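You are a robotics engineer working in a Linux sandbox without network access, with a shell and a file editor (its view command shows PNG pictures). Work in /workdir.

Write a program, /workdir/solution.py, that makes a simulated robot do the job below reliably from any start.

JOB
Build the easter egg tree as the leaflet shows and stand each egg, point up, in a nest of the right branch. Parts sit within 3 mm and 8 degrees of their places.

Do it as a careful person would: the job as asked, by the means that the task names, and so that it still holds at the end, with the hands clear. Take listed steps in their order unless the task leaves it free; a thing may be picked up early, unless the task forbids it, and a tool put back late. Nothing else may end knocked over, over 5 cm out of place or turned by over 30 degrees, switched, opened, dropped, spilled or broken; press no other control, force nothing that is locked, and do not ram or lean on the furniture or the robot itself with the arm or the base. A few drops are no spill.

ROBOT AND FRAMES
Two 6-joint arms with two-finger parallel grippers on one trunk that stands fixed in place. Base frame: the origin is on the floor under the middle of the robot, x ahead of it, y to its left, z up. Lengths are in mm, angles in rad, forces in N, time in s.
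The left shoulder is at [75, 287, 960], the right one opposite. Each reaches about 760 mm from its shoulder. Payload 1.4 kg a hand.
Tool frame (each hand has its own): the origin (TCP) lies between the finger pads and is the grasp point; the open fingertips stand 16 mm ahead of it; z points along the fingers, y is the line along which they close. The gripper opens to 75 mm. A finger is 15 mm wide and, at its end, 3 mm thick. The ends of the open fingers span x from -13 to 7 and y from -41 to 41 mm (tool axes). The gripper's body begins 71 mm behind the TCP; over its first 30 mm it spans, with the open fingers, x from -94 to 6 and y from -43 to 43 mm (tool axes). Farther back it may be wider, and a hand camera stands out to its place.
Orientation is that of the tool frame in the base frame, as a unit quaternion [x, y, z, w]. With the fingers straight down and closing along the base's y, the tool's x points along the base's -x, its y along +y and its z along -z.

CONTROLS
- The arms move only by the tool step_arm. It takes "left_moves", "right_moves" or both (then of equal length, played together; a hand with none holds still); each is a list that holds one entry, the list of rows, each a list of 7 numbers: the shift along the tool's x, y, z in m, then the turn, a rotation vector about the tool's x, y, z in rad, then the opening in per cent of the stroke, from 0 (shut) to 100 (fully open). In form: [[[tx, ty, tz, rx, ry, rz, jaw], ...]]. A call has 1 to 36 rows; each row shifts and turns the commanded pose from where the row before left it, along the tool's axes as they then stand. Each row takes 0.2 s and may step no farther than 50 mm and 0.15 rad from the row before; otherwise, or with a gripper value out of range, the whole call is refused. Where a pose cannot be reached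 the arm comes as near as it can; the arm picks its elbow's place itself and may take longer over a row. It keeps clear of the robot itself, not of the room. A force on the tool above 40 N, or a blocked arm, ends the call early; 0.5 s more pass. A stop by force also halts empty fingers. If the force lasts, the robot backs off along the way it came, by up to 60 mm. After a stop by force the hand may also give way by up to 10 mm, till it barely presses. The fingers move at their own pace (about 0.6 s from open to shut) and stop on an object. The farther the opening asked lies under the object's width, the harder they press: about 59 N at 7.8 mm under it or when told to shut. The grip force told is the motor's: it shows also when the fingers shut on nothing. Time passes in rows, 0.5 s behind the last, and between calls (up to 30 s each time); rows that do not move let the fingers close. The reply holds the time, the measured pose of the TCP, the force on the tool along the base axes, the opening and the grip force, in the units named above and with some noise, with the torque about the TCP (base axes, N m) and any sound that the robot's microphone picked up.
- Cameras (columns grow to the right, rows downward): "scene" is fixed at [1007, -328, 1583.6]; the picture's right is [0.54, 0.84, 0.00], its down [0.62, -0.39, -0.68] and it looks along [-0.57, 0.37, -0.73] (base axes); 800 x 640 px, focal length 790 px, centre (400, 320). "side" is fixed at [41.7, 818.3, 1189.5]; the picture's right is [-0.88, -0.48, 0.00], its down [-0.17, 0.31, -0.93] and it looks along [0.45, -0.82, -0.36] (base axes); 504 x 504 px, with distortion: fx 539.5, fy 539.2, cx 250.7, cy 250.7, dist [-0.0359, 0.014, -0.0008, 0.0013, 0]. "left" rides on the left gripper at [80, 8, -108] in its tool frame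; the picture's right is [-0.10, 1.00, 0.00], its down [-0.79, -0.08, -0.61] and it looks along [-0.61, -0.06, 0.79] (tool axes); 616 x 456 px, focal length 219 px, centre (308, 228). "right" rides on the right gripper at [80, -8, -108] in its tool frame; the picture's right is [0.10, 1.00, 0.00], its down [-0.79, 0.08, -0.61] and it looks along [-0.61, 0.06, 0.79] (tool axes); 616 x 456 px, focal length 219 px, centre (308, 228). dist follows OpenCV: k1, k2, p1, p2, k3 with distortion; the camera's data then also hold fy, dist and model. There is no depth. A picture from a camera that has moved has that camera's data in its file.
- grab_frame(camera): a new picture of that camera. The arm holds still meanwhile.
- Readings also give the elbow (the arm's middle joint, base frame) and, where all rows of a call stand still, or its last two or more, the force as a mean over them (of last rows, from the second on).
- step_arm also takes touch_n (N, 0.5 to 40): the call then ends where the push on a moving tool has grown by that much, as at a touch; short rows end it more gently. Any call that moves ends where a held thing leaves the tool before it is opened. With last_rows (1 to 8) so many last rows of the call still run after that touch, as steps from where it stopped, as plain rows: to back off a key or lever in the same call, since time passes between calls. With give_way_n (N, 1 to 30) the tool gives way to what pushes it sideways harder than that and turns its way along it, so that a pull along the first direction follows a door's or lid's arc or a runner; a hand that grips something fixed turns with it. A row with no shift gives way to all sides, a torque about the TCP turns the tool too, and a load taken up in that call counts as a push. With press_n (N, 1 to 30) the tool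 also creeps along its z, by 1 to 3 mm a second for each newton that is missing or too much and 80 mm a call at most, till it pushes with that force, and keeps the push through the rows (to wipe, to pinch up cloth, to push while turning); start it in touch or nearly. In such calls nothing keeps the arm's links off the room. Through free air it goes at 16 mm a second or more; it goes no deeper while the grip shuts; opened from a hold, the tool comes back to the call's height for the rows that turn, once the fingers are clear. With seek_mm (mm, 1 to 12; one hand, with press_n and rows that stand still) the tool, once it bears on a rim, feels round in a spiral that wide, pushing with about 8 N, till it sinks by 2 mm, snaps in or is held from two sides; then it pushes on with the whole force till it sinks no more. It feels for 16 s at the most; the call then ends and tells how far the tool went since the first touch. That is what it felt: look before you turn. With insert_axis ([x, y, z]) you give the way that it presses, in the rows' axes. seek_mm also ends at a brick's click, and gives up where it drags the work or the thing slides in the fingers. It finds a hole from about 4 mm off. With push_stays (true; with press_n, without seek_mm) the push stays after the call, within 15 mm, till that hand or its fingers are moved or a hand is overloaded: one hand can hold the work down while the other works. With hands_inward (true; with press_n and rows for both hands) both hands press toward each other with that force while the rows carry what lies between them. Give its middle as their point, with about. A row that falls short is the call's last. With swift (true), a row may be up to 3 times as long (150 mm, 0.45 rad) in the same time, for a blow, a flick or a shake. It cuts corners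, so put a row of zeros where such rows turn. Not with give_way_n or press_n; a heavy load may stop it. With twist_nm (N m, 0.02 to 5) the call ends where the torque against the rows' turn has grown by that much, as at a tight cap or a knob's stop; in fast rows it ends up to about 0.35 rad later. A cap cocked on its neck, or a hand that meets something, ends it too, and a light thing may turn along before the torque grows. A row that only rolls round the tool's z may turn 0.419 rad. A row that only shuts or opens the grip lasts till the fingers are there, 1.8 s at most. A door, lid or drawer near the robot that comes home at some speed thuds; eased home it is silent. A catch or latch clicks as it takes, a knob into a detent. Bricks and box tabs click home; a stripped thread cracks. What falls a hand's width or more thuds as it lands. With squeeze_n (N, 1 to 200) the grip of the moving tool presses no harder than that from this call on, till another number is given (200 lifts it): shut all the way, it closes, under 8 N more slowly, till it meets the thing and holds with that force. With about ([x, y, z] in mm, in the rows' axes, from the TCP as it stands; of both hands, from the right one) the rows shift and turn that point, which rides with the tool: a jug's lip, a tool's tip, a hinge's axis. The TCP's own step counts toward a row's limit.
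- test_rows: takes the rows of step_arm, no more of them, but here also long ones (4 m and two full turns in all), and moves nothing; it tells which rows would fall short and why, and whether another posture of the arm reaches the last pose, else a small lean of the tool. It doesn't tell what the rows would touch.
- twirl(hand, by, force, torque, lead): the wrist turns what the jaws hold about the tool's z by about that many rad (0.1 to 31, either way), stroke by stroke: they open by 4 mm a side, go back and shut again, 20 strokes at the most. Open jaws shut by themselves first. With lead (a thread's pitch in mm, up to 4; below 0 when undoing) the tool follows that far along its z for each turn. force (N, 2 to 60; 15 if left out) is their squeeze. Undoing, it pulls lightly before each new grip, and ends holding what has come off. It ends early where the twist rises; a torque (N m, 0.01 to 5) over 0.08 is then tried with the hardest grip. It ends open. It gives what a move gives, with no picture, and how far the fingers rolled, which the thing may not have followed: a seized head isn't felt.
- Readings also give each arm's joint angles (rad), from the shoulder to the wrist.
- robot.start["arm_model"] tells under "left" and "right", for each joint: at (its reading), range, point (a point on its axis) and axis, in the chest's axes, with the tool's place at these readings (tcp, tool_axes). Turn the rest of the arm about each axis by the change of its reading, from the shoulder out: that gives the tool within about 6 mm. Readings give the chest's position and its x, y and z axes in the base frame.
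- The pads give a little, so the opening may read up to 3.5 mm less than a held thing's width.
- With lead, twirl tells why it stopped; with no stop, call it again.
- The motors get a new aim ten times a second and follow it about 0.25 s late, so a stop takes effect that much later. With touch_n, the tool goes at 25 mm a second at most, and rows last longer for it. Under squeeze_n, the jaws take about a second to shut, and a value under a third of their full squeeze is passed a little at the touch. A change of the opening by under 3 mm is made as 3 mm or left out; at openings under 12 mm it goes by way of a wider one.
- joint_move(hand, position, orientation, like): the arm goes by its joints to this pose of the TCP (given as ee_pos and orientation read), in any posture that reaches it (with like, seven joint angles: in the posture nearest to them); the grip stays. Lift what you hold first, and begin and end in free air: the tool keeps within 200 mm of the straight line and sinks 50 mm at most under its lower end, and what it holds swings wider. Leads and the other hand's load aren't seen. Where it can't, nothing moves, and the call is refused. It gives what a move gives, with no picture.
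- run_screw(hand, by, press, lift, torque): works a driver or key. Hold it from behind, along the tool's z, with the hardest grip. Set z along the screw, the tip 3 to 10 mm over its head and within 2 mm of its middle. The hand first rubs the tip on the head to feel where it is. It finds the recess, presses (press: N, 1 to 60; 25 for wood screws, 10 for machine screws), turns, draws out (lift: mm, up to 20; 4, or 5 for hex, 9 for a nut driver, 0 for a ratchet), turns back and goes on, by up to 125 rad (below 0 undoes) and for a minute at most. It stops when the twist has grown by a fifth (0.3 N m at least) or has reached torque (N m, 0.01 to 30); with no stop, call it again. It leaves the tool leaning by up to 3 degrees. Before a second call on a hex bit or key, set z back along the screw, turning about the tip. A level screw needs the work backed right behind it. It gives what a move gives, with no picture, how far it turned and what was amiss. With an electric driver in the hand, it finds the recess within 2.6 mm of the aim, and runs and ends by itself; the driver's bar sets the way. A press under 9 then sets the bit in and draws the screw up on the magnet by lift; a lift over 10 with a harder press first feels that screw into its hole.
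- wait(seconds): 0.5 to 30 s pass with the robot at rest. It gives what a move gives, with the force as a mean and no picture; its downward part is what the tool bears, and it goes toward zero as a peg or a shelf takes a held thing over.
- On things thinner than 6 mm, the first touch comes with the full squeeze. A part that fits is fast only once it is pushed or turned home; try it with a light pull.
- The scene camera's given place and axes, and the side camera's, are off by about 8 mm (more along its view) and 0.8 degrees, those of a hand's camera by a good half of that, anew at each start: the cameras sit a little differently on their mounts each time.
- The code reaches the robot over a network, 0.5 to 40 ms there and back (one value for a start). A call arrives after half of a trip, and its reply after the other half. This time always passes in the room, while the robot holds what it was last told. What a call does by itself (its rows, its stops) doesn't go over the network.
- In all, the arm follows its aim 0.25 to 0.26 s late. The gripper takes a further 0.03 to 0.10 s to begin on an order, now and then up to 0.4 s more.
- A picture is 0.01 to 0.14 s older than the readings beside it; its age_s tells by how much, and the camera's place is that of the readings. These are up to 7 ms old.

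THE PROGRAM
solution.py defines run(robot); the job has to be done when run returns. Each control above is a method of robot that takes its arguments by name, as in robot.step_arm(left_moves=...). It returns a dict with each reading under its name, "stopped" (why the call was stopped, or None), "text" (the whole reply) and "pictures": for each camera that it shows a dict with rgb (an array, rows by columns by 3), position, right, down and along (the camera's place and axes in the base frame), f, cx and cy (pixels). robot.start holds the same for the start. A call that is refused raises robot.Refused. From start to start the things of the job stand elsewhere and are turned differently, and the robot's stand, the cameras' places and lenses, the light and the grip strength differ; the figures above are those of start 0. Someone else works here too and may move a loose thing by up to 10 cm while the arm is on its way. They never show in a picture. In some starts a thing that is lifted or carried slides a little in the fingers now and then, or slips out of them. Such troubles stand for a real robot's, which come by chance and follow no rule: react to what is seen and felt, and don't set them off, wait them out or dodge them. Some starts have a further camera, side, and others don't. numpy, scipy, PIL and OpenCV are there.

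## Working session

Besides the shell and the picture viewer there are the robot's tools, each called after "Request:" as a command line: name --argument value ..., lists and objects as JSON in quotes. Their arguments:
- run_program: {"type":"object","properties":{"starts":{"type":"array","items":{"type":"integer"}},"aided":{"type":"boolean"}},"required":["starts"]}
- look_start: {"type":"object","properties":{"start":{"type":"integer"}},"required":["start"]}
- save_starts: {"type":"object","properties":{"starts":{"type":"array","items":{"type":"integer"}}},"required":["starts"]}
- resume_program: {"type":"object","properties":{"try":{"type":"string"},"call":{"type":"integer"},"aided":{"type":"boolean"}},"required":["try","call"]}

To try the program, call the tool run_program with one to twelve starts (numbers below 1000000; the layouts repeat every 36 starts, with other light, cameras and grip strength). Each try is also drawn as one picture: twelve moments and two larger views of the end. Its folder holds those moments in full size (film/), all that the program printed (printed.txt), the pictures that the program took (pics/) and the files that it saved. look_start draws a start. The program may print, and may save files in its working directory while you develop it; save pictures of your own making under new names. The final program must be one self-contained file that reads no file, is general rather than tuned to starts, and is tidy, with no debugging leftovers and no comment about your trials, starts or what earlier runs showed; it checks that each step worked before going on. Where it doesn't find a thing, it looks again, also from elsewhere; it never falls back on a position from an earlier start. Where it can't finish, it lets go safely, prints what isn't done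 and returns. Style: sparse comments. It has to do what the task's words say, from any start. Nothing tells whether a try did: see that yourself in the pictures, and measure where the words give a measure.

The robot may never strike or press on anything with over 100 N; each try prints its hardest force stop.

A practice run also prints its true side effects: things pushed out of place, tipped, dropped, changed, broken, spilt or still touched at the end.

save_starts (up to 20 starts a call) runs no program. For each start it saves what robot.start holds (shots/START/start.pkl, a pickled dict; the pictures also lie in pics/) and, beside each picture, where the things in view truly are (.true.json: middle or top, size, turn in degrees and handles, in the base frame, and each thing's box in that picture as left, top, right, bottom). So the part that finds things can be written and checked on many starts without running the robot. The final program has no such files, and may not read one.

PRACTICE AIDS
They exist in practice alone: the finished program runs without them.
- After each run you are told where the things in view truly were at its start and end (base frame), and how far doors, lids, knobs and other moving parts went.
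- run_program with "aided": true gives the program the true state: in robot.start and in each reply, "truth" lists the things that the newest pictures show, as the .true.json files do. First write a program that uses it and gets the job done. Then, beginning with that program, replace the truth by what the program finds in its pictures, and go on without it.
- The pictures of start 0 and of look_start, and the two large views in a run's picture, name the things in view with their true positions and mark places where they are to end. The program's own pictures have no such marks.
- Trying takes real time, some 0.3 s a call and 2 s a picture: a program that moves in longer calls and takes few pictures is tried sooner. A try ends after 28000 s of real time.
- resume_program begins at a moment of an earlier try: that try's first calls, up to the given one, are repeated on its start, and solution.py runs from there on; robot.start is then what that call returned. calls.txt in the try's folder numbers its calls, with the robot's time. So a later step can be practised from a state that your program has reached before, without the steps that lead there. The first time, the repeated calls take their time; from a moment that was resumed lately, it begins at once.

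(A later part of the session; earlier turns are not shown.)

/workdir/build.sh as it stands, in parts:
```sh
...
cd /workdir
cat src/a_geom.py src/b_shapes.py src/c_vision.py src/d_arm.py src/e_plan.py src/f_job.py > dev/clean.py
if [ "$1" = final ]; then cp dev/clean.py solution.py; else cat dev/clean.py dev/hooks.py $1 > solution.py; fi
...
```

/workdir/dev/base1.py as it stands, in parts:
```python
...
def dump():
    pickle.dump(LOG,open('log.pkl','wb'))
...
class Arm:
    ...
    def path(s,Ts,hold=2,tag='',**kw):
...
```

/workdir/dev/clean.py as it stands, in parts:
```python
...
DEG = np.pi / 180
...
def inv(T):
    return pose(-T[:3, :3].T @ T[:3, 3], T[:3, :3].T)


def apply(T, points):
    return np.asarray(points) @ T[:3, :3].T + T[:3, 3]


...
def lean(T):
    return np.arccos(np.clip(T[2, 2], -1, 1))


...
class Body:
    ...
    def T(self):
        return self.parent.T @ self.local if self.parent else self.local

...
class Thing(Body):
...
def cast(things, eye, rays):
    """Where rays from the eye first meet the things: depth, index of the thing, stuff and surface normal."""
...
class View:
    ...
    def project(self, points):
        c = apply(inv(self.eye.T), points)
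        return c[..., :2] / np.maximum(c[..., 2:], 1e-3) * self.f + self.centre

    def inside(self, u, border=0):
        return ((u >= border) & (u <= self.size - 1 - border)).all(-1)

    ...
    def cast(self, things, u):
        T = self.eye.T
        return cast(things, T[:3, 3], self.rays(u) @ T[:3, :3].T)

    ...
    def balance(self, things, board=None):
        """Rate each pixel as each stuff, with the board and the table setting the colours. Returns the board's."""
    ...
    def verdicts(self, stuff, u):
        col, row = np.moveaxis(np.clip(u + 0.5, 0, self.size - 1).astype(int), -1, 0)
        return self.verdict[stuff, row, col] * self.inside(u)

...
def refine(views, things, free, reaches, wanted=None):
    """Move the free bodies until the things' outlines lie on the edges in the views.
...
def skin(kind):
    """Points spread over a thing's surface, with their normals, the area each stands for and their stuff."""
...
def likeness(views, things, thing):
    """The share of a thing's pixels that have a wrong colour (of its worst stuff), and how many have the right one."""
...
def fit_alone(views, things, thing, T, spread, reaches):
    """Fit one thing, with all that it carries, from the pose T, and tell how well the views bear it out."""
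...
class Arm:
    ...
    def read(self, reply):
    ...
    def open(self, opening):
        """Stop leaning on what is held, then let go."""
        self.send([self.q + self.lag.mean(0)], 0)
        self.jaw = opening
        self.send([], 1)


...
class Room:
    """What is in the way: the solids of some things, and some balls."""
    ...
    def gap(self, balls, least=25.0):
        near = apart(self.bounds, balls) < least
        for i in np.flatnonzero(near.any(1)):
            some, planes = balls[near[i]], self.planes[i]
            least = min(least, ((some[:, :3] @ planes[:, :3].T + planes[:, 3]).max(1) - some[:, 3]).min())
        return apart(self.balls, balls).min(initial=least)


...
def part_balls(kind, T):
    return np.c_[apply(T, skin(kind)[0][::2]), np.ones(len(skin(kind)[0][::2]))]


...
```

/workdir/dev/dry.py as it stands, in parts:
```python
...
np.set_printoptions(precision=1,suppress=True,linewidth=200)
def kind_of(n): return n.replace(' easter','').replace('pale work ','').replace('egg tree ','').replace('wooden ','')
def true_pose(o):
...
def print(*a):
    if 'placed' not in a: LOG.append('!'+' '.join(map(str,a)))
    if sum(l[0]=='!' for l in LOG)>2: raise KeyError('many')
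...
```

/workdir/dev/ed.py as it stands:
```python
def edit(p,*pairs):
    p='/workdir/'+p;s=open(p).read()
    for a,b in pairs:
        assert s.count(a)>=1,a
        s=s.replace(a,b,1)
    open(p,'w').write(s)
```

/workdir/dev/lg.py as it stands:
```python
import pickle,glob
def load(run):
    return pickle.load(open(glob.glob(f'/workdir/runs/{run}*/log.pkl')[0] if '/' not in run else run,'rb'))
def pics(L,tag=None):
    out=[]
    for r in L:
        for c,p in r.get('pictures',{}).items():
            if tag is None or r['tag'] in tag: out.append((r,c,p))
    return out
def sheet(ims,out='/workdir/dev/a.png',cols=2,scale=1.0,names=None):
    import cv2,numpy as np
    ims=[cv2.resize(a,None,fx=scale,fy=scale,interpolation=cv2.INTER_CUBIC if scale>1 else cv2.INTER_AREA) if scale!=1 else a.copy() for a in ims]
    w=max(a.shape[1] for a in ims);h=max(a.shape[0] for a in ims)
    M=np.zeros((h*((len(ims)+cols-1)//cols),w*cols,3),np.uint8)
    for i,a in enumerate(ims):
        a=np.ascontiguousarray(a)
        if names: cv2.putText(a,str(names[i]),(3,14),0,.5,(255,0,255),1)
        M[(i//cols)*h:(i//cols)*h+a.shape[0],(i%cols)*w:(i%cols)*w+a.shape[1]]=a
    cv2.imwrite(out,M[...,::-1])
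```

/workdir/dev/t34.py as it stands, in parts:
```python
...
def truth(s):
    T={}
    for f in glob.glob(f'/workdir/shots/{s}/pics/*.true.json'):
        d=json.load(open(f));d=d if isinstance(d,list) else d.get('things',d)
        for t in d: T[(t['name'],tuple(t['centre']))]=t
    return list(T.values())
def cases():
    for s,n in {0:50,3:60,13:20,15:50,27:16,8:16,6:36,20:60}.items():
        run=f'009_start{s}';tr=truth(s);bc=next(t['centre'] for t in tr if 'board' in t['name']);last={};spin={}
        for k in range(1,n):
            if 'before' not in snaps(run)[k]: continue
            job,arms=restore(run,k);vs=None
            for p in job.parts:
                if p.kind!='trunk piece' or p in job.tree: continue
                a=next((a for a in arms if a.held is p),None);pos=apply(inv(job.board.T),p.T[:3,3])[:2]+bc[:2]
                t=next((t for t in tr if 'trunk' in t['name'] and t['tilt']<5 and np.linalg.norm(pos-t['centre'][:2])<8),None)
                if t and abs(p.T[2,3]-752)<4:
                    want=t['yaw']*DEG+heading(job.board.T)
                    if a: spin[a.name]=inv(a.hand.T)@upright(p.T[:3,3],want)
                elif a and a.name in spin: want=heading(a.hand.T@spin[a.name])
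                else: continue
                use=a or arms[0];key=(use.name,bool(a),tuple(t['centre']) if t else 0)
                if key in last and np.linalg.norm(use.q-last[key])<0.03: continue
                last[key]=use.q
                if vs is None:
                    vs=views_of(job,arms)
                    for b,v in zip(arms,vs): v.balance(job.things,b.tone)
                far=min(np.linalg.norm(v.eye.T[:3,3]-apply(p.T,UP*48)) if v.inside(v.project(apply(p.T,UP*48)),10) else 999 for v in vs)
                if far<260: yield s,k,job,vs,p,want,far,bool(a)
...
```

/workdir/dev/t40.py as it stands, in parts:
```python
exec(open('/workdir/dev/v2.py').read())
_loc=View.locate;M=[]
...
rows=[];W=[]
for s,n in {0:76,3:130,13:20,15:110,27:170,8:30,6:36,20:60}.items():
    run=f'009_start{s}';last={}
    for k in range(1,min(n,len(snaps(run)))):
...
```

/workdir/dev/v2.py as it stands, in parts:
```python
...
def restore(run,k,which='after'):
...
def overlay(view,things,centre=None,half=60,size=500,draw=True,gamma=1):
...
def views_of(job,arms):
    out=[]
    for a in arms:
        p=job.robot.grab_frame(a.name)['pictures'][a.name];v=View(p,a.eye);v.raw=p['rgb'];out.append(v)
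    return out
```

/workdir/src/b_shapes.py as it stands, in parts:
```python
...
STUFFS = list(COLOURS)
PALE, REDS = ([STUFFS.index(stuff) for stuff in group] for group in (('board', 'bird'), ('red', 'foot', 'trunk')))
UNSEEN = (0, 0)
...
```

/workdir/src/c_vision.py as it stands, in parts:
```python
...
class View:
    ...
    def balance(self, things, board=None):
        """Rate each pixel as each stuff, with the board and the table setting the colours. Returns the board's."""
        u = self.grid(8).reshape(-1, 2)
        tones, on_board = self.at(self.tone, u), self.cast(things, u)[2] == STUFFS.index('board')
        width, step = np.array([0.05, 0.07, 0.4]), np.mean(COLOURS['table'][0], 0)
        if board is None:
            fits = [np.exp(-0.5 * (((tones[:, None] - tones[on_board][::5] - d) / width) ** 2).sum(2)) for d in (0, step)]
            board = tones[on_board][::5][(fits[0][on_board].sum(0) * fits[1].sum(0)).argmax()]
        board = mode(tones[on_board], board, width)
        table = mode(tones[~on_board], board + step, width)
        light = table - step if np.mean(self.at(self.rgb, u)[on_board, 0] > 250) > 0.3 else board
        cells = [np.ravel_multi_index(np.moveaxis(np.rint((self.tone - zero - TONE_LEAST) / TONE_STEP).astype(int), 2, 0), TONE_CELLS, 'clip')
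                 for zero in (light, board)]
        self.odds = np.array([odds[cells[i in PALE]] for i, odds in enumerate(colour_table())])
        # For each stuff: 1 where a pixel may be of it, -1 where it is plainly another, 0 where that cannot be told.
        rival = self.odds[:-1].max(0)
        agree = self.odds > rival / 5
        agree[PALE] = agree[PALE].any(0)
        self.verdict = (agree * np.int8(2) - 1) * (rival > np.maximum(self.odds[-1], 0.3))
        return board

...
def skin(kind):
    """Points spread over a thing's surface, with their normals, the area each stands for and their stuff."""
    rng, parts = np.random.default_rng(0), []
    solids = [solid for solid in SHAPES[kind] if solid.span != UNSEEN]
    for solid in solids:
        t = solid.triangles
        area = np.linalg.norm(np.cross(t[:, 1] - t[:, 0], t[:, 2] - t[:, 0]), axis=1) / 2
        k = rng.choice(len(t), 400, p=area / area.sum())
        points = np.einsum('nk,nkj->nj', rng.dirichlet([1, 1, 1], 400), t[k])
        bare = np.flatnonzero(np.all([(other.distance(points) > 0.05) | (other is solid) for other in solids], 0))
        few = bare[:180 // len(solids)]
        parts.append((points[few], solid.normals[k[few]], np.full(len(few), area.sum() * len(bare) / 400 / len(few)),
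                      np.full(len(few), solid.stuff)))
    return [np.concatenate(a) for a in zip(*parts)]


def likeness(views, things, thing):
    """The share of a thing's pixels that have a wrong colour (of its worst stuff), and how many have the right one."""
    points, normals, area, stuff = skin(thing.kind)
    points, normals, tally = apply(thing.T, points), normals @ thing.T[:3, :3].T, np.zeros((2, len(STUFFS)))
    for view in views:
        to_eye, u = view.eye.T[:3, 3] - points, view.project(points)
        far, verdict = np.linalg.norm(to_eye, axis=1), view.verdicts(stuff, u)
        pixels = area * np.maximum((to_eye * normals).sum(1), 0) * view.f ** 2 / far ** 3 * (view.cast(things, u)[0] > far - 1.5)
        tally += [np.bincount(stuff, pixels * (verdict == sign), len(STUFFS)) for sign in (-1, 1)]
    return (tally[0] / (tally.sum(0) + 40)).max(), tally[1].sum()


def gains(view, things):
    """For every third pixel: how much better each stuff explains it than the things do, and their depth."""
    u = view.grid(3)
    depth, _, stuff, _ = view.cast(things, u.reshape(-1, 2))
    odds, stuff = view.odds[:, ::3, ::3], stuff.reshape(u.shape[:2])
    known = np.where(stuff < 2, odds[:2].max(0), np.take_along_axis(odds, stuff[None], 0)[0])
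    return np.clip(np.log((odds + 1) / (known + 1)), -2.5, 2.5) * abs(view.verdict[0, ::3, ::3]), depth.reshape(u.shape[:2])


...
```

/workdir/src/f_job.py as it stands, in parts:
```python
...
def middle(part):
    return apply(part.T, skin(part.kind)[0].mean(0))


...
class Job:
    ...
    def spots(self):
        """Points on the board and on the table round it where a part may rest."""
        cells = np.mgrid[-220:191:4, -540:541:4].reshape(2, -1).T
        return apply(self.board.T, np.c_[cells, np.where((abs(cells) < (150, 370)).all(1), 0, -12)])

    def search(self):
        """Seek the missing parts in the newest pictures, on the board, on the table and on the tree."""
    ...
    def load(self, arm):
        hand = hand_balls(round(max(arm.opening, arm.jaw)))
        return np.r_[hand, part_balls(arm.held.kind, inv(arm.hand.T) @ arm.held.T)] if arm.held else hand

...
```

```bash
cd /workdir && export OMP_NUM_THREADS=1; cat > dev/s5.py <<'EOF'
exec(open('/workdir/dev/v2.py').read())
tiles=[]
for arg in sys.argv[1:]:
    s,k,kind=arg.split(':');run=s if '_' in s else f'009_start{s}';job,arms=restore(run,int(k));vs=views_of(job,arms)
    for a,v in zip(arms,vs): v.balance(job.things,a.tone)
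    w,p,v=max(((likeness([v],job.things,p)[0],p,v) for p in job.parts if p.kind.startswith(kind) for v in vs),key=lambda x:x[0])
    pts,nor,area,stuff=skin(p.kind);pts=apply(p.T,pts);u=v.project(pts);far=np.linalg.norm(v.eye.T[:3,3]-pts,axis=1)
    vis=(v.cast(job.things,u)[0]>far-1.5)&(((v.eye.T[:3,3]-pts)*(nor@p.T[:3,:3].T)).sum(1)>0)&v.inside(u);ver=v.verdicts(stuff,u)
    c=pts[vis&(ver<0)].mean(0);half=45*v.f/np.linalg.norm(c-v.eye.T[:3,3])
    a=overlay(v,job.things,c,half,400,False);o=v.project(c)-half
    for x,y in zip((u[vis]-o)*200/half,ver[vis]): cv2.circle(a,tuple(map(int,x)),3,[(255,0,255),(128,128,128),(0,255,255)][y+1],-1)
    cv2.putText(a,arg+' %.2f'%w,(5,20),0,.6,(255,255,255),2);tiles.append(a)
sheet(tiles,cols=4)
EOF
python3 dev/s5.py 0:55:short 15:67:bird 0:62:red 15:73:long 13:1:trunk 8:8:short 3:110:trunk 27:47:short 15:93:yellow 27:162:yellow 27:165:bird 13:2:middle
```

```text
(no output)
```

View /workdir/dev/a.png

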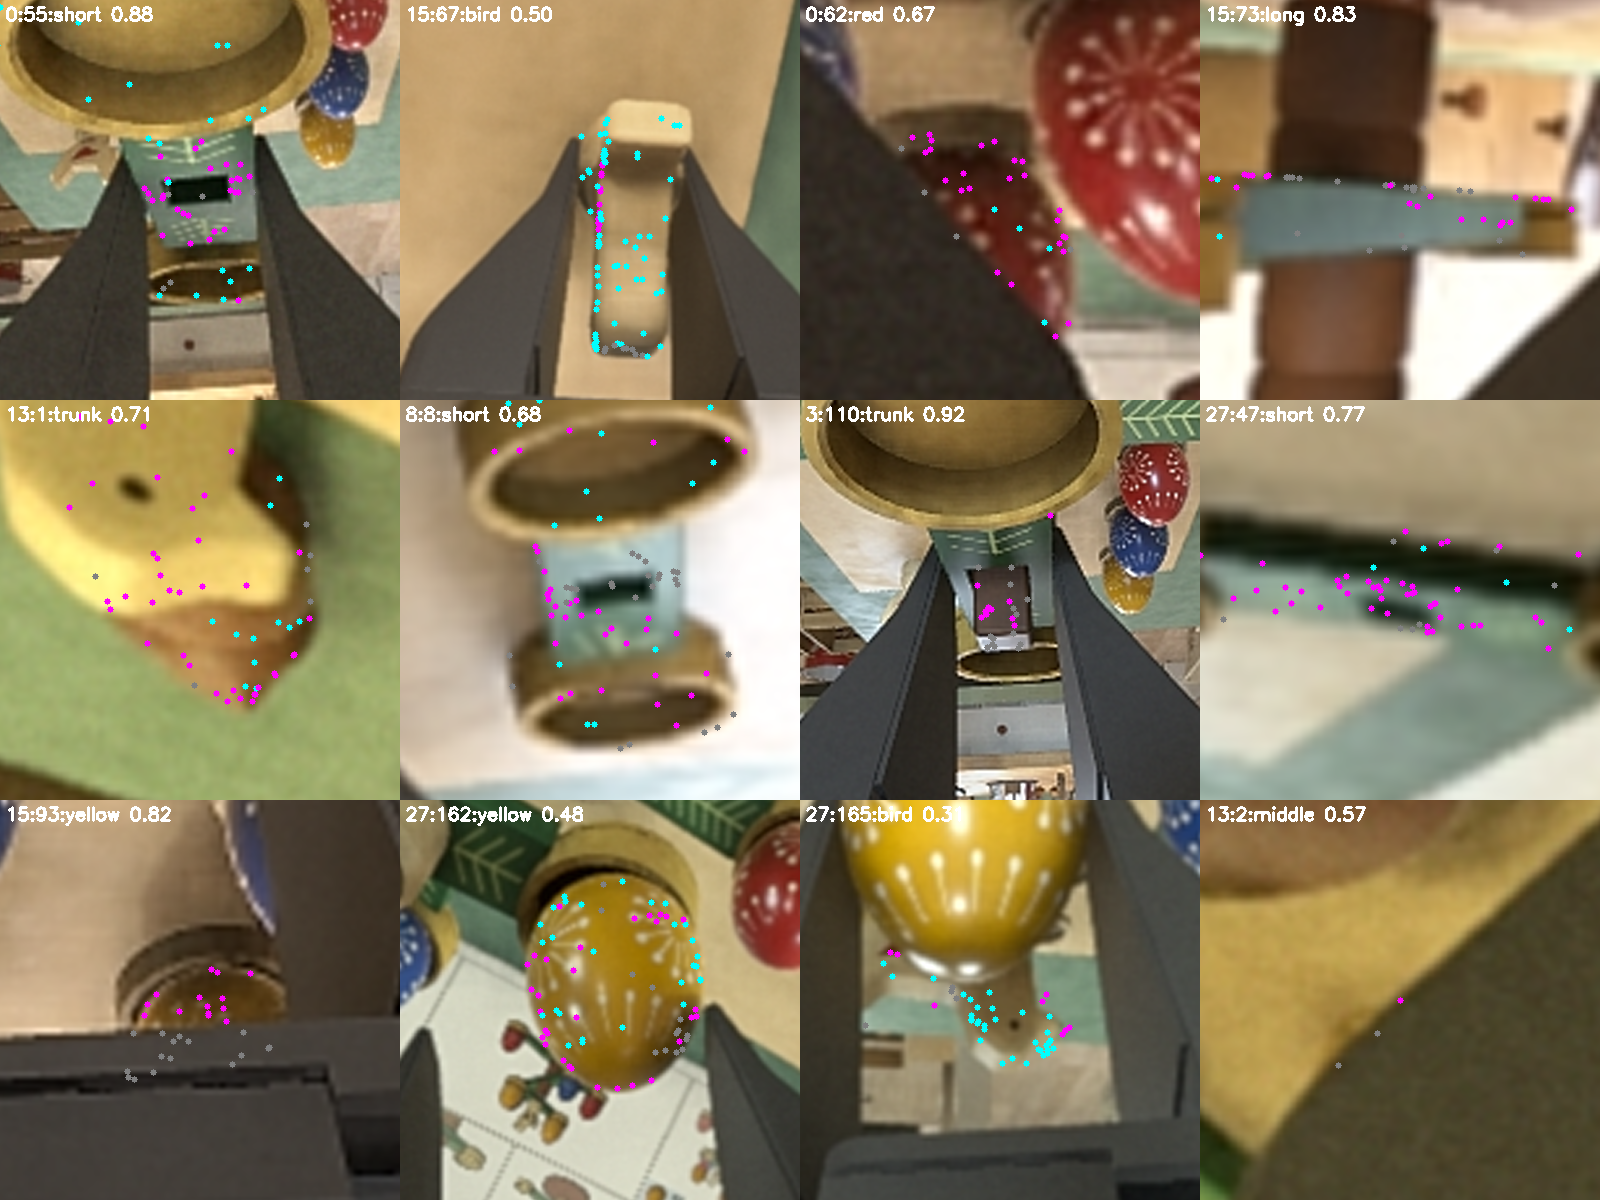

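```bash
cd /workdir && export OMP_NUM_THREADS=1; python3 - <<'EOF'
import sys;sys.path.insert(0,'/workdir/dev')
from ed import edit
edit('src/b_shapes.py',("PALE, REDS = ([STUFFS.index(stuff) for stuff in group] for group in (('board', 'bird'), ('red', 'foot', 'trunk')))",
"PALE, REDS, GREENS, OCHRES = ([STUFFS.index(stuff) for stuff in kin.split()]\n                              for kin in ('board bird', 'red foot trunk', 'table branch', 'nest yellow trunk'))"))
edit('src/c_vision.py',("""        self.verdict = (agree * np.int8(2) - 1) * (rival > np.maximum(self.odds[-1], 0.3))
""","""        akin = agree.copy()
        for kin in (REDS, GREENS, OCHRES):
            akin[kin] |= agree[kin].any(0)
        self.verdict = (np.int8(agree) - ~akin) * (rival > np.maximum(self.odds[-1], 0.3))
"""),
("* abs(view.verdict[0, ::3, ::3]), depth","* view.verdict[:, ::3, ::3].any(0), depth"),
("""normals @ thing.T[:3, :3].T, np.zeros((2, len(STUFFS)))""","""normals @ thing.T[:3, :3].T, np.zeros((3, len(STUFFS)))"""),
("""        far, verdict = np.linalg.norm(to_eye, axis=1), view.verdicts(stuff, u)
        pixels = area * np.maximum((to_eye * normals).sum(1), 0) * view.f ** 2 / far ** 3 * (view.cast(things, u)[0] > far - 1.5)
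        tally += [np.bincount(stuff, pixels * (verdict == sign), len(STUFFS)) for sign in (-1, 1)]
    return (tally[0] / (tally.sum(0) + 40)).max(), tally[1].sum()
""","""        far = np.linalg.norm(to_eye, axis=1)
        facing, verdict = (to_eye * normals).sum(1) / far, view.verdicts(stuff, u) * (view.cast(things, u)[0] > far - 1.5)
        pixels = area * facing * (facing > 0.3) * (view.f / far) ** 2 * view.inside(u)
        tally += [np.bincount(stuff, pixels * (verdict == sign), len(STUFFS)) for sign in (-1, 0, 1)]
    return (tally[0] / ((1, 0.5, 1) @ tally + 30)).max(), tally[2].sum()
"""))
EOF
sed -i 's/{0:76,3:130,13:20,15:110,27:170,8:30,6:36,20:60}/{0:76,3:111,13:20,15:110,27:170,8:18,6:36,20:60}/; s/>0.35/>0.3/g' dev/t40.py; timeout 570 python3 dev/t40.py 2>&1 | cut -c1-200
```

```text
0 1 merit [0.61] aligns 0 vs old [0.03] moved [9.65] ['trunk piece 0.34/579/0.70']
13 1 merit [0.51] aligns 1 vs old [0.03] moved [12.33] ['trunk piece 0.66/96/0.57']
15 1 merit [0.54] aligns 0 vs old [0.1] moved [7.17] ['trunk piece 0.38/584/0.70']
15 63 merit [0.41] aligns 1 vs old [0.03] moved [3.65] ['long branch 0.35/597/0.81', 'bird 0.45/2997/0.60']
15 67 merit [0.69] aligns 0 vs old [0.02] moved [1.5] ['bird 0.53/4458/0.64']
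27 1 merit [0.53] aligns 0 vs old [0.08] moved [11.21] ['short branch 0.33/90/0.64']
27 25 merit [0.54] aligns 1 vs old [11.28] moved [11.02] ['bird 0.45/3028/0.58']
27 27 merit [0.33] aligns 2 vs old [6.79] moved [8.23] ['trunk piece 0.98/0/0.09', 'bird 0.54/2918/0.44']
27 76 merit [0.73] aligns 0 vs old [0.01] moved [3.86] ['trunk piece 0.32/82/0.88']
27 77 merit [0.5] aligns 0 vs old [0.06] moved [2.06] ['bird 0.40/2925/0.70']
27 80 merit [0.65] aligns 0 vs old [0.01] moved [3.8] ['bird 0.45/3970/0.68']
27 124 merit [-0.12] aligns 2 vs old [0.44] moved [0.98] ['middle branch 0.31/4012/0.61', 'bird 0.87/4842/0.16']
8 3 merit [0.38] aligns 2 vs old [1.33] moved [4.91] ['bird 0.37/6504/0.53']
8 8 merit [0.62 0.66] aligns 0 vs old [0.18 0.57] moved [ 6.4  14.67] ['short branch 0.40/674/0.79', 'yellow egg 0.36/61/0.62']
8 16 merit [0.56 0.64] aligns 0 vs old [0.05 0.01] moved [1.47 0.22] ['short branch 0.36/718/0.78', 'yellow egg 0.32/50/0.62']
8 17 merit [0.64] aligns 2 vs old [35.9] moved [35.88] []
[[ 0.36  0.25  0.25  0.17  0.  ]
 [ 0.46  1.6   0.51  0.2   0.  ]
 [ 0.57  3.41  1.29  0.25  0.  ]
 [ 0.67  4.49  2.28  0.26  0.  ]
 [ 0.72  6.71  4.29  0.29  0.  ]
 [ 0.79  8.71 10.49  0.48  1.  ]
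 [ 0.84 10.23 14.95  0.96  2.  ]]
0 3 25 [0.91 1.68 2.63]
3 4 49 [2.06 4.16 9.28]
4 5 21 [1.9  3.74 9.24]
5 7 40 [ 3.09  7.93 35.88]
7 10 32 [ 5.67 10.53 14.92]
10 99 3 [14.67 14.94 15.01]
```

```bash
cd /workdir && export OMP_NUM_THREADS=1; sed -i 's/(other.distance(points) > 0.05)/(other.distance(points) > 0.19)/' src/c_vision.py; cat > dev/t41.py <<'EOF'
# search from scratch in single views of run 009, compared with what the run believed
exec(open('/workdir/dev/v2.py').read())
GOOD={0:62,3:100,13:20,15:60,27:24,8:16,6:30,20:40}
tot=Counter()
for s in map(int,sys.argv[1:]):
    run=f'009_start{s}';last={}
    for k in range(0,GOOD[s]):
        job,arms=restore(run,k);new=[a for a in arms if a.name not in last or np.linalg.norm(a.q-last[a.name])>0.8]
        if not new or any(a.held for a in job.arms): continue
        for a in arms: last[a.name]=a.q
        job.views=views_of(job,arms)
        for a,v in zip(arms,job.views): v.balance(job.things,a.tone)
        ref=restore(run,max(k,2))[0].parts if k==0 else list(job.parts);ref=[p for p in ref if k==0 and p.kind!='peg' or p not in job.tree and k>0]
        vis={p:likeness(job.views,job.things,p)[1] for p in ref}
        if k==0: job.tree=[]
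        job.parts=list(job.tree);old=list(job.parts);t=time.process_time();job.search();t=time.process_time()-t
        out=[]
        for p in job.parts:
            if p in old or p.kind=='peg': continue
            r=min((r for r in ref if r.kind==p.kind),key=lambda r:np.linalg.norm(middle(r)-middle(p)),default=None)
            d=np.linalg.norm(middle(r)-middle(p)) if r else 999
            if d>6 or r and abs(lean(r.T)-lean(p.T))>.3: out.append('FALSE %s %.0f lean %.0f at %s'%(p.kind,d,lean(p.T)/DEG,middle(p).round()));tot['false']+=1
            else: vis.pop(r,0);tot['ok']+=1
        out+=['miss %s %.0f'%(p.kind,n) for p,n in vis.items() if n>250];tot['miss']+=sum(n>250 for n in vis.values())
        print(s,k,'%.0fs'%t,out,flush=True)
print(tot)
EOF
(timeout 570 python3 dev/t41.py 0 3 13 15 > /tmp/a.txt 2>&1 & timeout 570 python3 dev/t41.py 27 8 6 20 > /tmp/b.txt 2>&1; wait); cut -c1-220 /tmp/a.txt /tmp/b.txt
```

```text
0 0 11s ['miss bird 760']
0 1 6s ['FALSE short branch 6 lean 0 at [374. 290. 760.]', 'FALSE trunk piece 9 lean 0 at [ 344. -135.  785.]', 'FALSE trunk piece 167 lean 87 at [303. 139. 765.]', 'FALSE bird 999 lean 0 at [ 348. -262.  789.]', 'miss t
0 11 7s []
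0 12 2s []
0 21 7s ['FALSE blue egg 9 lean 0 at [ 447. -200.  779.]', 'FALSE yellow egg 31 lean 97 at [ 447. -296.  769.]', 'miss blue egg 329']
0 22 4s ['FALSE yellow egg 44 lean 92 at [ 560. -295.  772.]', 'miss yellow egg 321']
0 31 5s ['miss blue egg 529']
0 32 2s ['FALSE trunk piece 451 lean 86 at [226. 305. 755.]']
0 40 7s ['FALSE blue egg 15 lean 90 at [ 452. -204.  772.]', 'miss blue egg 421']
0 51 8s ['miss short branch 553']
0 52 1s []
0 60 5s []
0 61 3s ['FALSE red egg 64 lean 87 at [ 590. -122.  762.]', 'FALSE blue egg 16 lean 84 at [ 542. -199.  774.]', 'FALSE bird 999 lean 0 at [ 348. -261.  789.]', 'miss red egg 583', 'miss blue egg 703']
3 0 10s ['FALSE red egg 9 lean 90 at [573. -73. 772.]']
3 1 4s ['FALSE red egg 15 lean 100 at [585. -69. 768.]', 'FALSE red egg 34 lean 90 at [525. -64. 772.]', 'FALSE yellow egg 42 lean 85 at [ 610. -243.  774.]', 'miss middle branch 760', 'miss red egg 362', 'miss yellow eg
3 18 9s ['FALSE trunk piece 189 lean 96 at [ 579. -110.  762.]', 'miss short branch 932']
3 19 2s []
3 33 9s ['miss middle branch 466']
3 34 3s ['FALSE middle branch 84 lean 0 at [407. 356. 760.]', 'FALSE short branch 82 lean 0 at [486. 349. 760.]', 'FALSE red egg 6 lean 0 at [498. -70. 779.]', 'FALSE red egg 49 lean 91 at [622. -72. 772.]', 'miss short 
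3 45 5s []
3 46 1s []
3 54 7s ['FALSE short branch 16 lean 0 at [404. 343. 760.]', 'miss short branch 690']
3 55 3s ['FALSE red egg 44 lean 89 at [616. -68. 773.]', 'miss red egg 552', 'miss bird 735']
3 89 2s ['FALSE red egg 12 lean 92 at [496. -78. 771.]']
13 0 9s ['FALSE yellow egg 6 lean 0 at [ 516. -319.  779.]', 'miss yellow egg 367', 'miss bird 771']
13 1 3s ['FALSE red egg 5 lean 73 at [ 521. -170.  777.]', 'FALSE red egg 19 lean 102 at [ 447. -174.  767.]', 'FALSE yellow egg 6 lean 0 at [ 515. -320.  779.]', 'FALSE bird 999 lean 0 at [ 337. -312.  789.]', 'miss red
13 2 2s ['FALSE middle branch 86 lean 0 at [365. 266. 760.]', 'miss short branch 453']
15 0 9s ['miss bird 802']
15 1 5s ['FALSE yellow egg 10 lean 96 at [ 474. -161.  769.]', 'FALSE trunk piece 14 lean 0 at [281. -34. 785.]', 'FALSE trunk piece 177 lean 0 at [ 152. -193.  773.]', 'FALSE bird 999 lean 0 at [ 295. -159.  789.]', 'mi
15 2 6s ['FALSE long branch 84 lean 0 at [389. 363. 760.]', 'FALSE middle branch 103 lean 0 at [291. 418. 760.]', 'miss short branch 493']
15 10 8s []
15 19 10s ['miss middle branch 434']
15 20 5s ['FALSE middle branch 95 lean 0 at [296. 409. 760.]', 'miss short branch 290', 'miss bird 2377']
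15 30 5s []
15 31 1s []
15 39 6s ['FALSE yellow egg 9 lean 0 at [ 392. -153.  779.]', 'miss short branch 316']
15 51 5s []
15 52 0s []
Counter({'ok': 231, 'false': 38, 'miss': np.int64(36)})
27 0 9s ['miss bird 845']
27 1 4s ['FALSE yellow egg 9 lean 88 at [ 482. -162.  772.]', 'FALSE bird 999 lean 0 at [ 306. -157.  789.]', 'miss yellow egg 1144', 'miss trunk piece 395']
27 2 3s ['FALSE red egg 8 lean 93 at [481. -13. 771.]']
27 15 12s ['FALSE long branch 26 lean 0 at [457. 409. 760.]', 'FALSE middle branch 221 lean 0 at [179. 437. 748.]', 'FALSE trunk piece 254 lean 0 at [171.  59. 773.]', 'miss long branch 422', 'miss middle branch 1977']
27 16 3s ['FALSE long branch 84 lean 0 at [394. 365. 760.]', 'miss long branch 9250', 'miss middle branch 7128']
8 0 10s ['FALSE yellow egg 12 lean 0 at [ 511. -361.  779.]', 'FALSE yellow egg 17 lean 0 at [ 591. -359.  779.]']
8 1 3s ['FALSE yellow egg 12 lean 0 at [ 511. -362.  779.]', 'FALSE yellow egg 17 lean 0 at [ 592. -361.  779.]', 'miss yellow egg 611', 'miss yellow egg 537']
8 2 3s ['FALSE red egg 9 lean 88 at [ 510. -210.  772.]', 'FALSE blue egg 32 lean 85 at [ 618. -284.  774.]', 'FALSE yellow egg 11 lean 0 at [ 512. -362.  779.]', 'FALSE yellow egg 16 lean 0 at [ 594. -359.  779.]', 'FAL
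8 3 4s ['FALSE red egg 13 lean 0 at [ 594. -198.  779.]', 'FALSE yellow egg 13 lean 0 at [ 510. -359.  779.]', 'FALSE yellow egg 19 lean 0 at [ 590. -356.  779.]', 'FALSE trunk piece 12 lean 0 at [ 410. -215.  785.]', 'F
6 0 12s ['FALSE red egg 5 lean 88 at [ 618. -113.  774.]', 'miss middle branch 1314']
6 1 3s ['FALSE yellow egg 7 lean 0 at [ 544. -271.  779.]', 'FALSE trunk piece 18 lean 0 at [ 436. -111.  785.]', 'FALSE trunk piece 19 lean 0 at [ 439. -171.  785.]', 'miss yellow egg 349', 'miss trunk piece 402', 'miss
20 0 9s []
20 1 6s ['FALSE middle branch 8 lean 0 at [536. 332. 760.]', 'FALSE red egg 10 lean 0 at [542. -66. 779.]', 'FALSE red egg 82 lean 0 at [625. -63. 779.]', 'miss red egg 524']
20 2 3s ['FALSE short branch 116 lean 0 at [542. 294. 760.]', 'miss middle branch 853']
20 36 3s ['FALSE middle branch 103 lean 0 at [444. 288. 760.]', 'FALSE red egg 13 lean 101 at [550. -74. 767.]', 'FALSE blue egg 6 lean 86 at [ 618. -146.  775.]', 'miss red egg 1724', 'miss blue egg 318']
20 37 4s ['FALSE short branch 678 lean 0 at [ 655. -319.  748.]', 'FALSE red egg 6 lean 0 at [627. -76. 779.]', 'FALSE yellow egg 41 lean 94 at [ 646. -252.  770.]', 'FALSE yellow egg 61 lean 0 at [ 557. -279.  767.]', '
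Counter({'ok': 98, 'false': 36, 'miss': np.int64(27)})
```

```bash
cd /workdir && export OMP_NUM_THREADS=1; cat > dev/t42.py <<'EOF'
# leave-one-out: features of all candidate fits
exec(open('/workdir/dev/t34.py').read().split('def cases')[0])
GOOD={0:62,3:100,13:20,15:60,27:24,8:16,6:30,20:40}
def kind_of(n): return n.replace(' easter','').replace('pale work ','').replace('egg tree ','').replace('wooden ','')
R=[];S=[]
for s in map(int,sys.argv[1:]):
    run=f'009_start{s}';last={};tr=truth(s);bc=np.array(next(t['centre'] for t in tr if 'board' in t['name']));bc[2]=752
    for k in range(0,GOOD[s]):
        job,arms=restore(run,k);new=[a for a in arms if a.name not in last or np.linalg.norm(a.q-last[a.name])>0.8]
        if not new or any(a.held for a in job.arms): continue
        for a in arms: last[a.name]=a.q
        job.views=views_of(job,arms)
        for a,v in zip(arms,job.views): v.balance(job.things,a.tone)
        seen=refine(job.views,job.things,[a.eye for a in arms],(2,1.5),[job.board]+job.parts)
        def true(p):
            return any(kind_of(t['name'])==p.kind and np.linalg.norm(apply(job.board.T,t['centre']-bc)[:2]-middle(p)[:2])<(9 if t['tilt']>5 else 4.5) and (t['tilt']>5)==(lean(p.T)>.3) for t in tr)
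        for p in [p for p in job.parts if p not in job.tree]:
            S.append((s,k,p.kind,true(p),*seen[p],*likeness(job.views,job.things,p)))
            if not true(p): continue
            things=[t for t in job.things if t is not p];thing=Thing(p.kind,np.eye(4),np.ones(6));sp=job.spots();sp=sp[sp[:,0]>205]
            for T,score in (bird_candidates if p.kind=='bird' else candidates)(job.views,things,p.kind,sp,[]):
                spread=(5,5,2,10,10,15) if lean(T)>1 else (5,5,.1,.1,.1,15)
                f=fit_alone(job.views,things+[thing],thing,T,spread,(8,4,2,1.5));n=sum(len(v.last.u) for v in job.views)
                good=np.linalg.norm(middle(thing)-middle(p))<5 and abs(lean(thing.T)-lean(p.T))<.3 and (p.kind!='bird' or np.trace(inv(p.T)@thing.T)>3.8)
                R.append((s,k,p.kind,id(p),good,lean(T)>1,score,f.quality,f.share,f.wrong,f.right,likeness(job.views,[thing],thing)[1],n,Room(things).gap(part_balls(p.kind,f.T)),np.linalg.norm(middle(thing)-middle(p)),*middle(thing)))
pickle.dump((R,S),open('/tmp/R%s.pkl'%sys.argv[1],'wb'))
EOF
(timeout 570 python3 dev/t42.py 0 3 13 15 & timeout 570 python3 dev/t42.py 27 8 6 20; wait); cat > dev/t43.py <<'EOF'
import pickle,numpy as np
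from collections import defaultdict
R=[];S=[]
for s in(0,27):
    r,x=pickle.load(open(f'/tmp/R{s}.pkl','rb'));R+=r;S+=x
G=defaultdict(list)
for r in R: G[r[:4]].append(r)
ok=0;miss=0
for key,rs in G.items():
    acc=[r for r in rs if r[7]>.35 and r[9]<.25 and r[10]>max(80,.45*r[11]) and r[13]>-6]
    f=lambda r:'%s ly%d sc%.0f q%.2f sh%.2f w%.2f r%.0f/%.0f n%d gap%.0f d%.0f'%(r[4],r[5],*r[6:15])
    if not acc:
        g=[r for r in rs if r[4]]
        if g and g[0][10]>200: print('miss',key[:3],f(g[0]))
        miss+=1;continue
    b=max(acc,key=lambda r:r[7]*r[6]**.6*(.8 if r[5] else 1))
    if b[4]: ok+=1
    else: print('FALSE',key[:3],f(b),'|',[f(r) for r in rs if r[4]][:1])
print(ok,miss)
for kind in('egg','branch','trunk','bird'):
    q=np.array([r[7:10] for r in R if r[4] and kind in r[2] and r[10]>150]);print(kind,len(q),np.percentile(q,[2,10,50],axis=0).round(2).tolist())
print('false parts',[(x[0],x[1],x[2],x[4],round(x[5],2),round(x[6],2)) for x in S if not x[3] and x[4]>30][:60])
print('low true',[(x[0],x[1],x[2],x[4],round(x[5],2),round(x[6],2)) for x in S if x[3] and x[4]>30 and x[5]<.5])
EOF
python3 dev/t43.py | sed 's/np.float64//g; s/np.int64//g'
```

```text
FALSE (0, 1, 'middle branch') False ly0 sc531 q0.76 sh0.65 w0.06 r171/171 n79 gap-1 d11 | []
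FALSE (0, 1, 'short branch') False ly0 sc372 q0.77 sh0.71 w0.15 r125/125 n63 gap-1 d15 | []
FALSE (0, 1, 'red egg') False ly0 sc897 q1.02 sh0.85 w0.00 r561/561 n27 gap-0 d5 | []
FALSE (0, 1, 'trunk piece') False ly1 sc526 q0.55 sh0.50 w0.03 r165/314 n32 gap-1 d23 | ['True ly0 sc589 q1.00 sh0.80 w0.00 r279/621 n55 gap-1 d2']
FALSE (0, 1, 'trunk piece') False ly0 sc511 q0.80 sh0.66 w0.03 r215/377 n38 gap-1 d11 | []
FALSE (0, 1, 'trunk piece') False ly1 sc689 q0.40 sh0.44 w0.12 r402/423 n89 gap-5 d29 | []
FALSE (0, 21, 'blue egg') False ly1 sc520 q0.76 sh0.79 w0.13 r226/226 n19 gap-2 d33 | []
FALSE (0, 21, 'yellow egg') False ly1 sc372 q0.62 sh0.79 w0.17 r153/153 n14 gap-3 d31 | []
FALSE (0, 22, 'yellow egg') False ly1 sc679 q0.68 sh0.59 w0.04 r294/294 n22 gap2 d27 | []
FALSE (0, 32, 'trunk piece') False ly1 sc432 q0.49 sh0.49 w0.00 r182/182 n39 gap10 d451 | []
FALSE (0, 51, 'blue egg') False ly0 sc547 q0.76 sh0.88 w0.03 r277/286 n16 gap-0 d10 | []
FALSE (0, 61, 'red egg') False ly1 sc948 q0.84 sh0.68 w0.00 r542/574 n28 gap-3 d65 | []
FALSE (0, 61, 'blue egg') False ly1 sc1587 q0.92 sh0.79 w0.01 r691/691 n39 gap1 d23 | []
FALSE (3, 0, 'red egg') False ly0 sc101 q0.78 sh0.81 w0.00 r85/85 n16 gap-0 d6 | []
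FALSE (3, 1, 'red egg') False ly1 sc617 q1.00 sh0.95 w0.00 r409/420 n19 gap-2 d12 | ['True ly0 sc568 q0.66 sh0.61 w0.00 r374/422 n18 gap-0 d0']
FALSE (3, 1, 'yellow egg') False ly1 sc633 q0.75 sh0.67 w0.01 r318/318 n18 gap2 d43 | []
FALSE (3, 18, 'yellow egg') False ly0 sc741 q0.89 sh1.00 w0.00 r367/367 n10 gap-0 d6 | []
FALSE (3, 19, 'middle branch') False ly0 sc12878 q0.87 sh0.69 w0.14 r7186/7186 n307 gap-1 d11 | []
FALSE (3, 34, 'middle branch') False ly0 sc151 q0.58 sh0.56 w0.09 r142/142 n68 gap-1 d26 | []
FALSE (3, 34, 'red egg') False ly0 sc556 q0.94 sh0.81 w0.00 r406/569 n26 gap-0 d7 | []
FALSE (3, 54, 'short branch') False ly0 sc1428 q0.53 sh0.57 w0.08 r597/1002 n44 gap-1 d14 | []
FALSE (3, 55, 'red egg') False ly1 sc794 q0.78 sh0.75 w0.00 r475/632 n28 gap2 d40 | []
FALSE (3, 89, 'red egg') False ly1 sc234 q0.42 sh0.50 w0.00 r188/188 n12 gap-2 d26 | []
FALSE (13, 1, 'red egg') False ly1 sc2178 q1.11 sh0.79 w0.00 r1889/1889 n52 gap-4 d17 | ['True ly0 sc1017 q1.36 sh0.95 w0.00 r1594/1594 n55 gap-0 d2']
FALSE (13, 2, 'short branch') False ly0 sc1274 q1.04 sh0.75 w0.00 r451/479 n114 gap-1 d5 | []
FALSE (15, 1, 'red egg') False ly0 sc799 q1.27 sh0.96 w0.00 r674/674 n28 gap-0 d6 | []
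FALSE (15, 1, 'yellow egg') False ly1 sc2064 q0.86 sh0.94 w0.07 r662/662 n16 gap-3 d11 | []
miss (15, 1, 'trunk piece') True ly0 sc620 q0.70 sh0.81 w0.30 r662/662 n102 gap-1 d2
FALSE (15, 2, 'middle branch') False ly0 sc481 q0.72 sh0.66 w0.16 r156/344 n116 gap-1 d32 | ['True ly0 sc833 q1.35 sh0.90 w0.00 r189/571 n112 gap-1 d0']
FALSE (15, 20, 'middle branch') False ly0 sc435 q0.69 sh0.61 w0.07 r124/238 n69 gap-1 d19 | ['True ly0 sc464 q1.23 sh0.87 w0.00 r83/372 n87 gap-1 d0']
FALSE (15, 30, 'blue egg') False ly1 sc149 q0.64 sh1.00 w0.03 r124/124 n10 gap2 d5 | ['True ly0 sc168 q0.46 sh0.83 w0.00 r147/147 n6 gap-0 d4']
FALSE (15, 39, 'yellow egg') False ly0 sc189 q0.37 sh0.55 w0.07 r147/147 n11 gap-0 d10 | []
FALSE (15, 51, 'blue egg') False ly0 sc198 q0.55 sh1.00 w0.03 r118/118 n7 gap-0 d5 | []
FALSE (27, 1, 'red egg') False ly0 sc706 q1.29 sh0.97 w0.00 r644/644 n31 gap-0 d6 | []
FALSE (27, 1, 'yellow egg') False ly1 sc1874 q0.75 sh0.70 w0.07 r1065/1065 n27 gap-0 d9 | []
FALSE (27, 1, 'trunk piece') False ly0 sc398 q1.01 sh0.90 w0.03 r174/174 n49 gap-1 d5 | []
miss (27, 15, 'long branch') True ly0 sc927 q0.92 sh0.84 w0.11 r439/1272 n179 gap-1 d1
FALSE (8, 2, 'red egg') False ly1 sc1371 q0.72 sh0.65 w0.00 r915/915 n43 gap0 d7 | []
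FALSE (8, 3, 'red egg') False ly1 sc625 q0.56 sh0.65 w0.00 r468/468 n17 gap-1 d43 | []
FALSE (8, 3, 'trunk piece') False ly1 sc315 q0.59 sh0.57 w0.00 r159/159 n56 gap0 d32 | []
FALSE (8, 3, 'trunk piece') False ly0 sc2032 q0.75 sh0.70 w0.04 r792/792 n46 gap-1 d12 | []
FALSE (6, 0, 'red egg') False ly1 sc115 q0.61 sh0.62 w0.07 r96/96 n16 gap-0 d7 | ['True ly0 sc101 q0.68 sh0.67 w0.00 r77/90 n12 gap-0 d0']
FALSE (6, 1, 'red egg') False ly1 sc507 q0.94 sh0.81 w0.00 r288/288 n21 gap-3 d13 | []
FALSE (6, 1, 'yellow egg') False ly0 sc798 q1.01 sh1.00 w0.01 r368/376 n16 gap-0 d7 | []
FALSE (20, 1, 'red egg') False ly0 sc860 q1.19 sh0.93 w0.00 r611/611 n27 gap-0 d11 | []
FALSE (20, 36, 'red egg') False ly1 sc2928 q0.91 sh0.65 w0.00 r1961/1961 n63 gap-1 d9 | ['True ly0 sc1967 q0.62 sh0.52 w0.03 r1485/1485 n90 gap-0 d4']
FALSE (20, 36, 'blue egg') False ly1 sc540 q0.44 sh0.81 w0.21 r320/320 n21 gap1 d7 | []
FALSE (20, 37, 'blue egg') False ly0 sc1398 q0.88 sh0.77 w0.00 r798/798 n30 gap-0 d10 | []
FALSE (20, 37, 'blue egg') False ly1 sc255 q0.56 sh0.86 w0.00 r99/135 n7 gap-3 d50 | []
FALSE (20, 37, 'yellow egg') False ly1 sc464 q0.74 sh0.92 w0.00 r197/204 n13 gap25 d147 | []
FALSE (20, 37, 'yellow egg') False ly0 sc811 q0.89 sh0.76 w0.01 r387/387 n25 gap-0 d6 | []
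FALSE (20, 37, 'red egg') False ly0 sc822 q1.02 sh0.93 w0.00 r554/554 n14 gap-0 d6 | []
304 36
egg 163 [[0.67, 0.65, 0.0], [0.98, 0.78, 0.0], [1.22, 0.92, 0.0]]
branch 69 [[0.93, 0.7, 0.0], [1.02, 0.8, 0.0], [1.3, 0.87, 0.03]]
trunk 66 [[0.79, 0.65, 0.0], [0.91, 0.71, 0.0], [1.22, 0.86, 0.02]]
bird 17 [[0.61, 0.53, 0.0], [0.75, 0.63, 0.0], [0.94, 0.78, 0.02]]
false parts [(0, 11, 'trunk piece', (205), (0.84), (0.01)), (0, 21, 'long branch', (415), (0.93), (0.04)), (0, 31, 'trunk piece', (222), (0.86), (0.02)), (0, 40, 'middle branch', (424), (0.92), (0.03)), (0, 51, 'trunk piece', (216), (0.87), (0.02)), (0, 60, 'short branch', (448), (0.94), (0.02)), (3, 18, 'trunk piece', (217), (0.82), (0.02)), (3, 33, 'long branch', (476), (0.92), (0.12)), (3, 45, 'trunk piece', (229), (0.88), (0.03)), (3, 54, 'middle branch', (413), (0.87), (0.01)), (3, 89, 'trunk piece', (163), (0.81), (0.01)), (13, 0, 'yellow egg', (32), (0.53), (0.01)), (13, 1, 'yellow egg', (41), (0.46), (0.11)), (15, 10, 'trunk piece', (213), (0.84), (0.01)), (15, 19, 'long branch', (475), (0.91), (0.07)), (15, 30, 'trunk piece', (215), (0.88), (0.05)), (15, 39, 'middle branch', (406), (0.92), (0.01)), (15, 51, 'trunk piece', (238), (0.86), (0.01)), (27, 15, 'trunk piece', (218), (0.83), (0.01)), (8, 1, 'yellow egg', (45), (0.49), (0.09)), (8, 1, 'yellow egg', (37), (0.3), (0.19)), (8, 2, 'yellow egg', (48), (0.27), (0.21)), (8, 2, 'yellow egg', (35), (0.54), (0.12)), (8, 3, 'yellow egg', (52), (0.42), (0.36)), (6, 0, 'long branch', (211), (0.89), (0.05)), (6, 0, 'middle branch', (227), (0.73), (0.46)), (20, 0, 'middle branch', (166), (0.88), (0.04)), (20, 1, 'middle branch', (75), (0.64), (0.18)), (20, 2, 'middle branch', (66), (0.91), (0.0)), (20, 36, 'trunk piece', (172), (0.48), (0.09)), (20, 37, 'trunk piece',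 (158), (0.9), (0.0))]
low true [(15, 2, 'bird', (165), (0.5), (0.0)), (8, 3, 'long branch', (86), (0.43), (0.13))]
```

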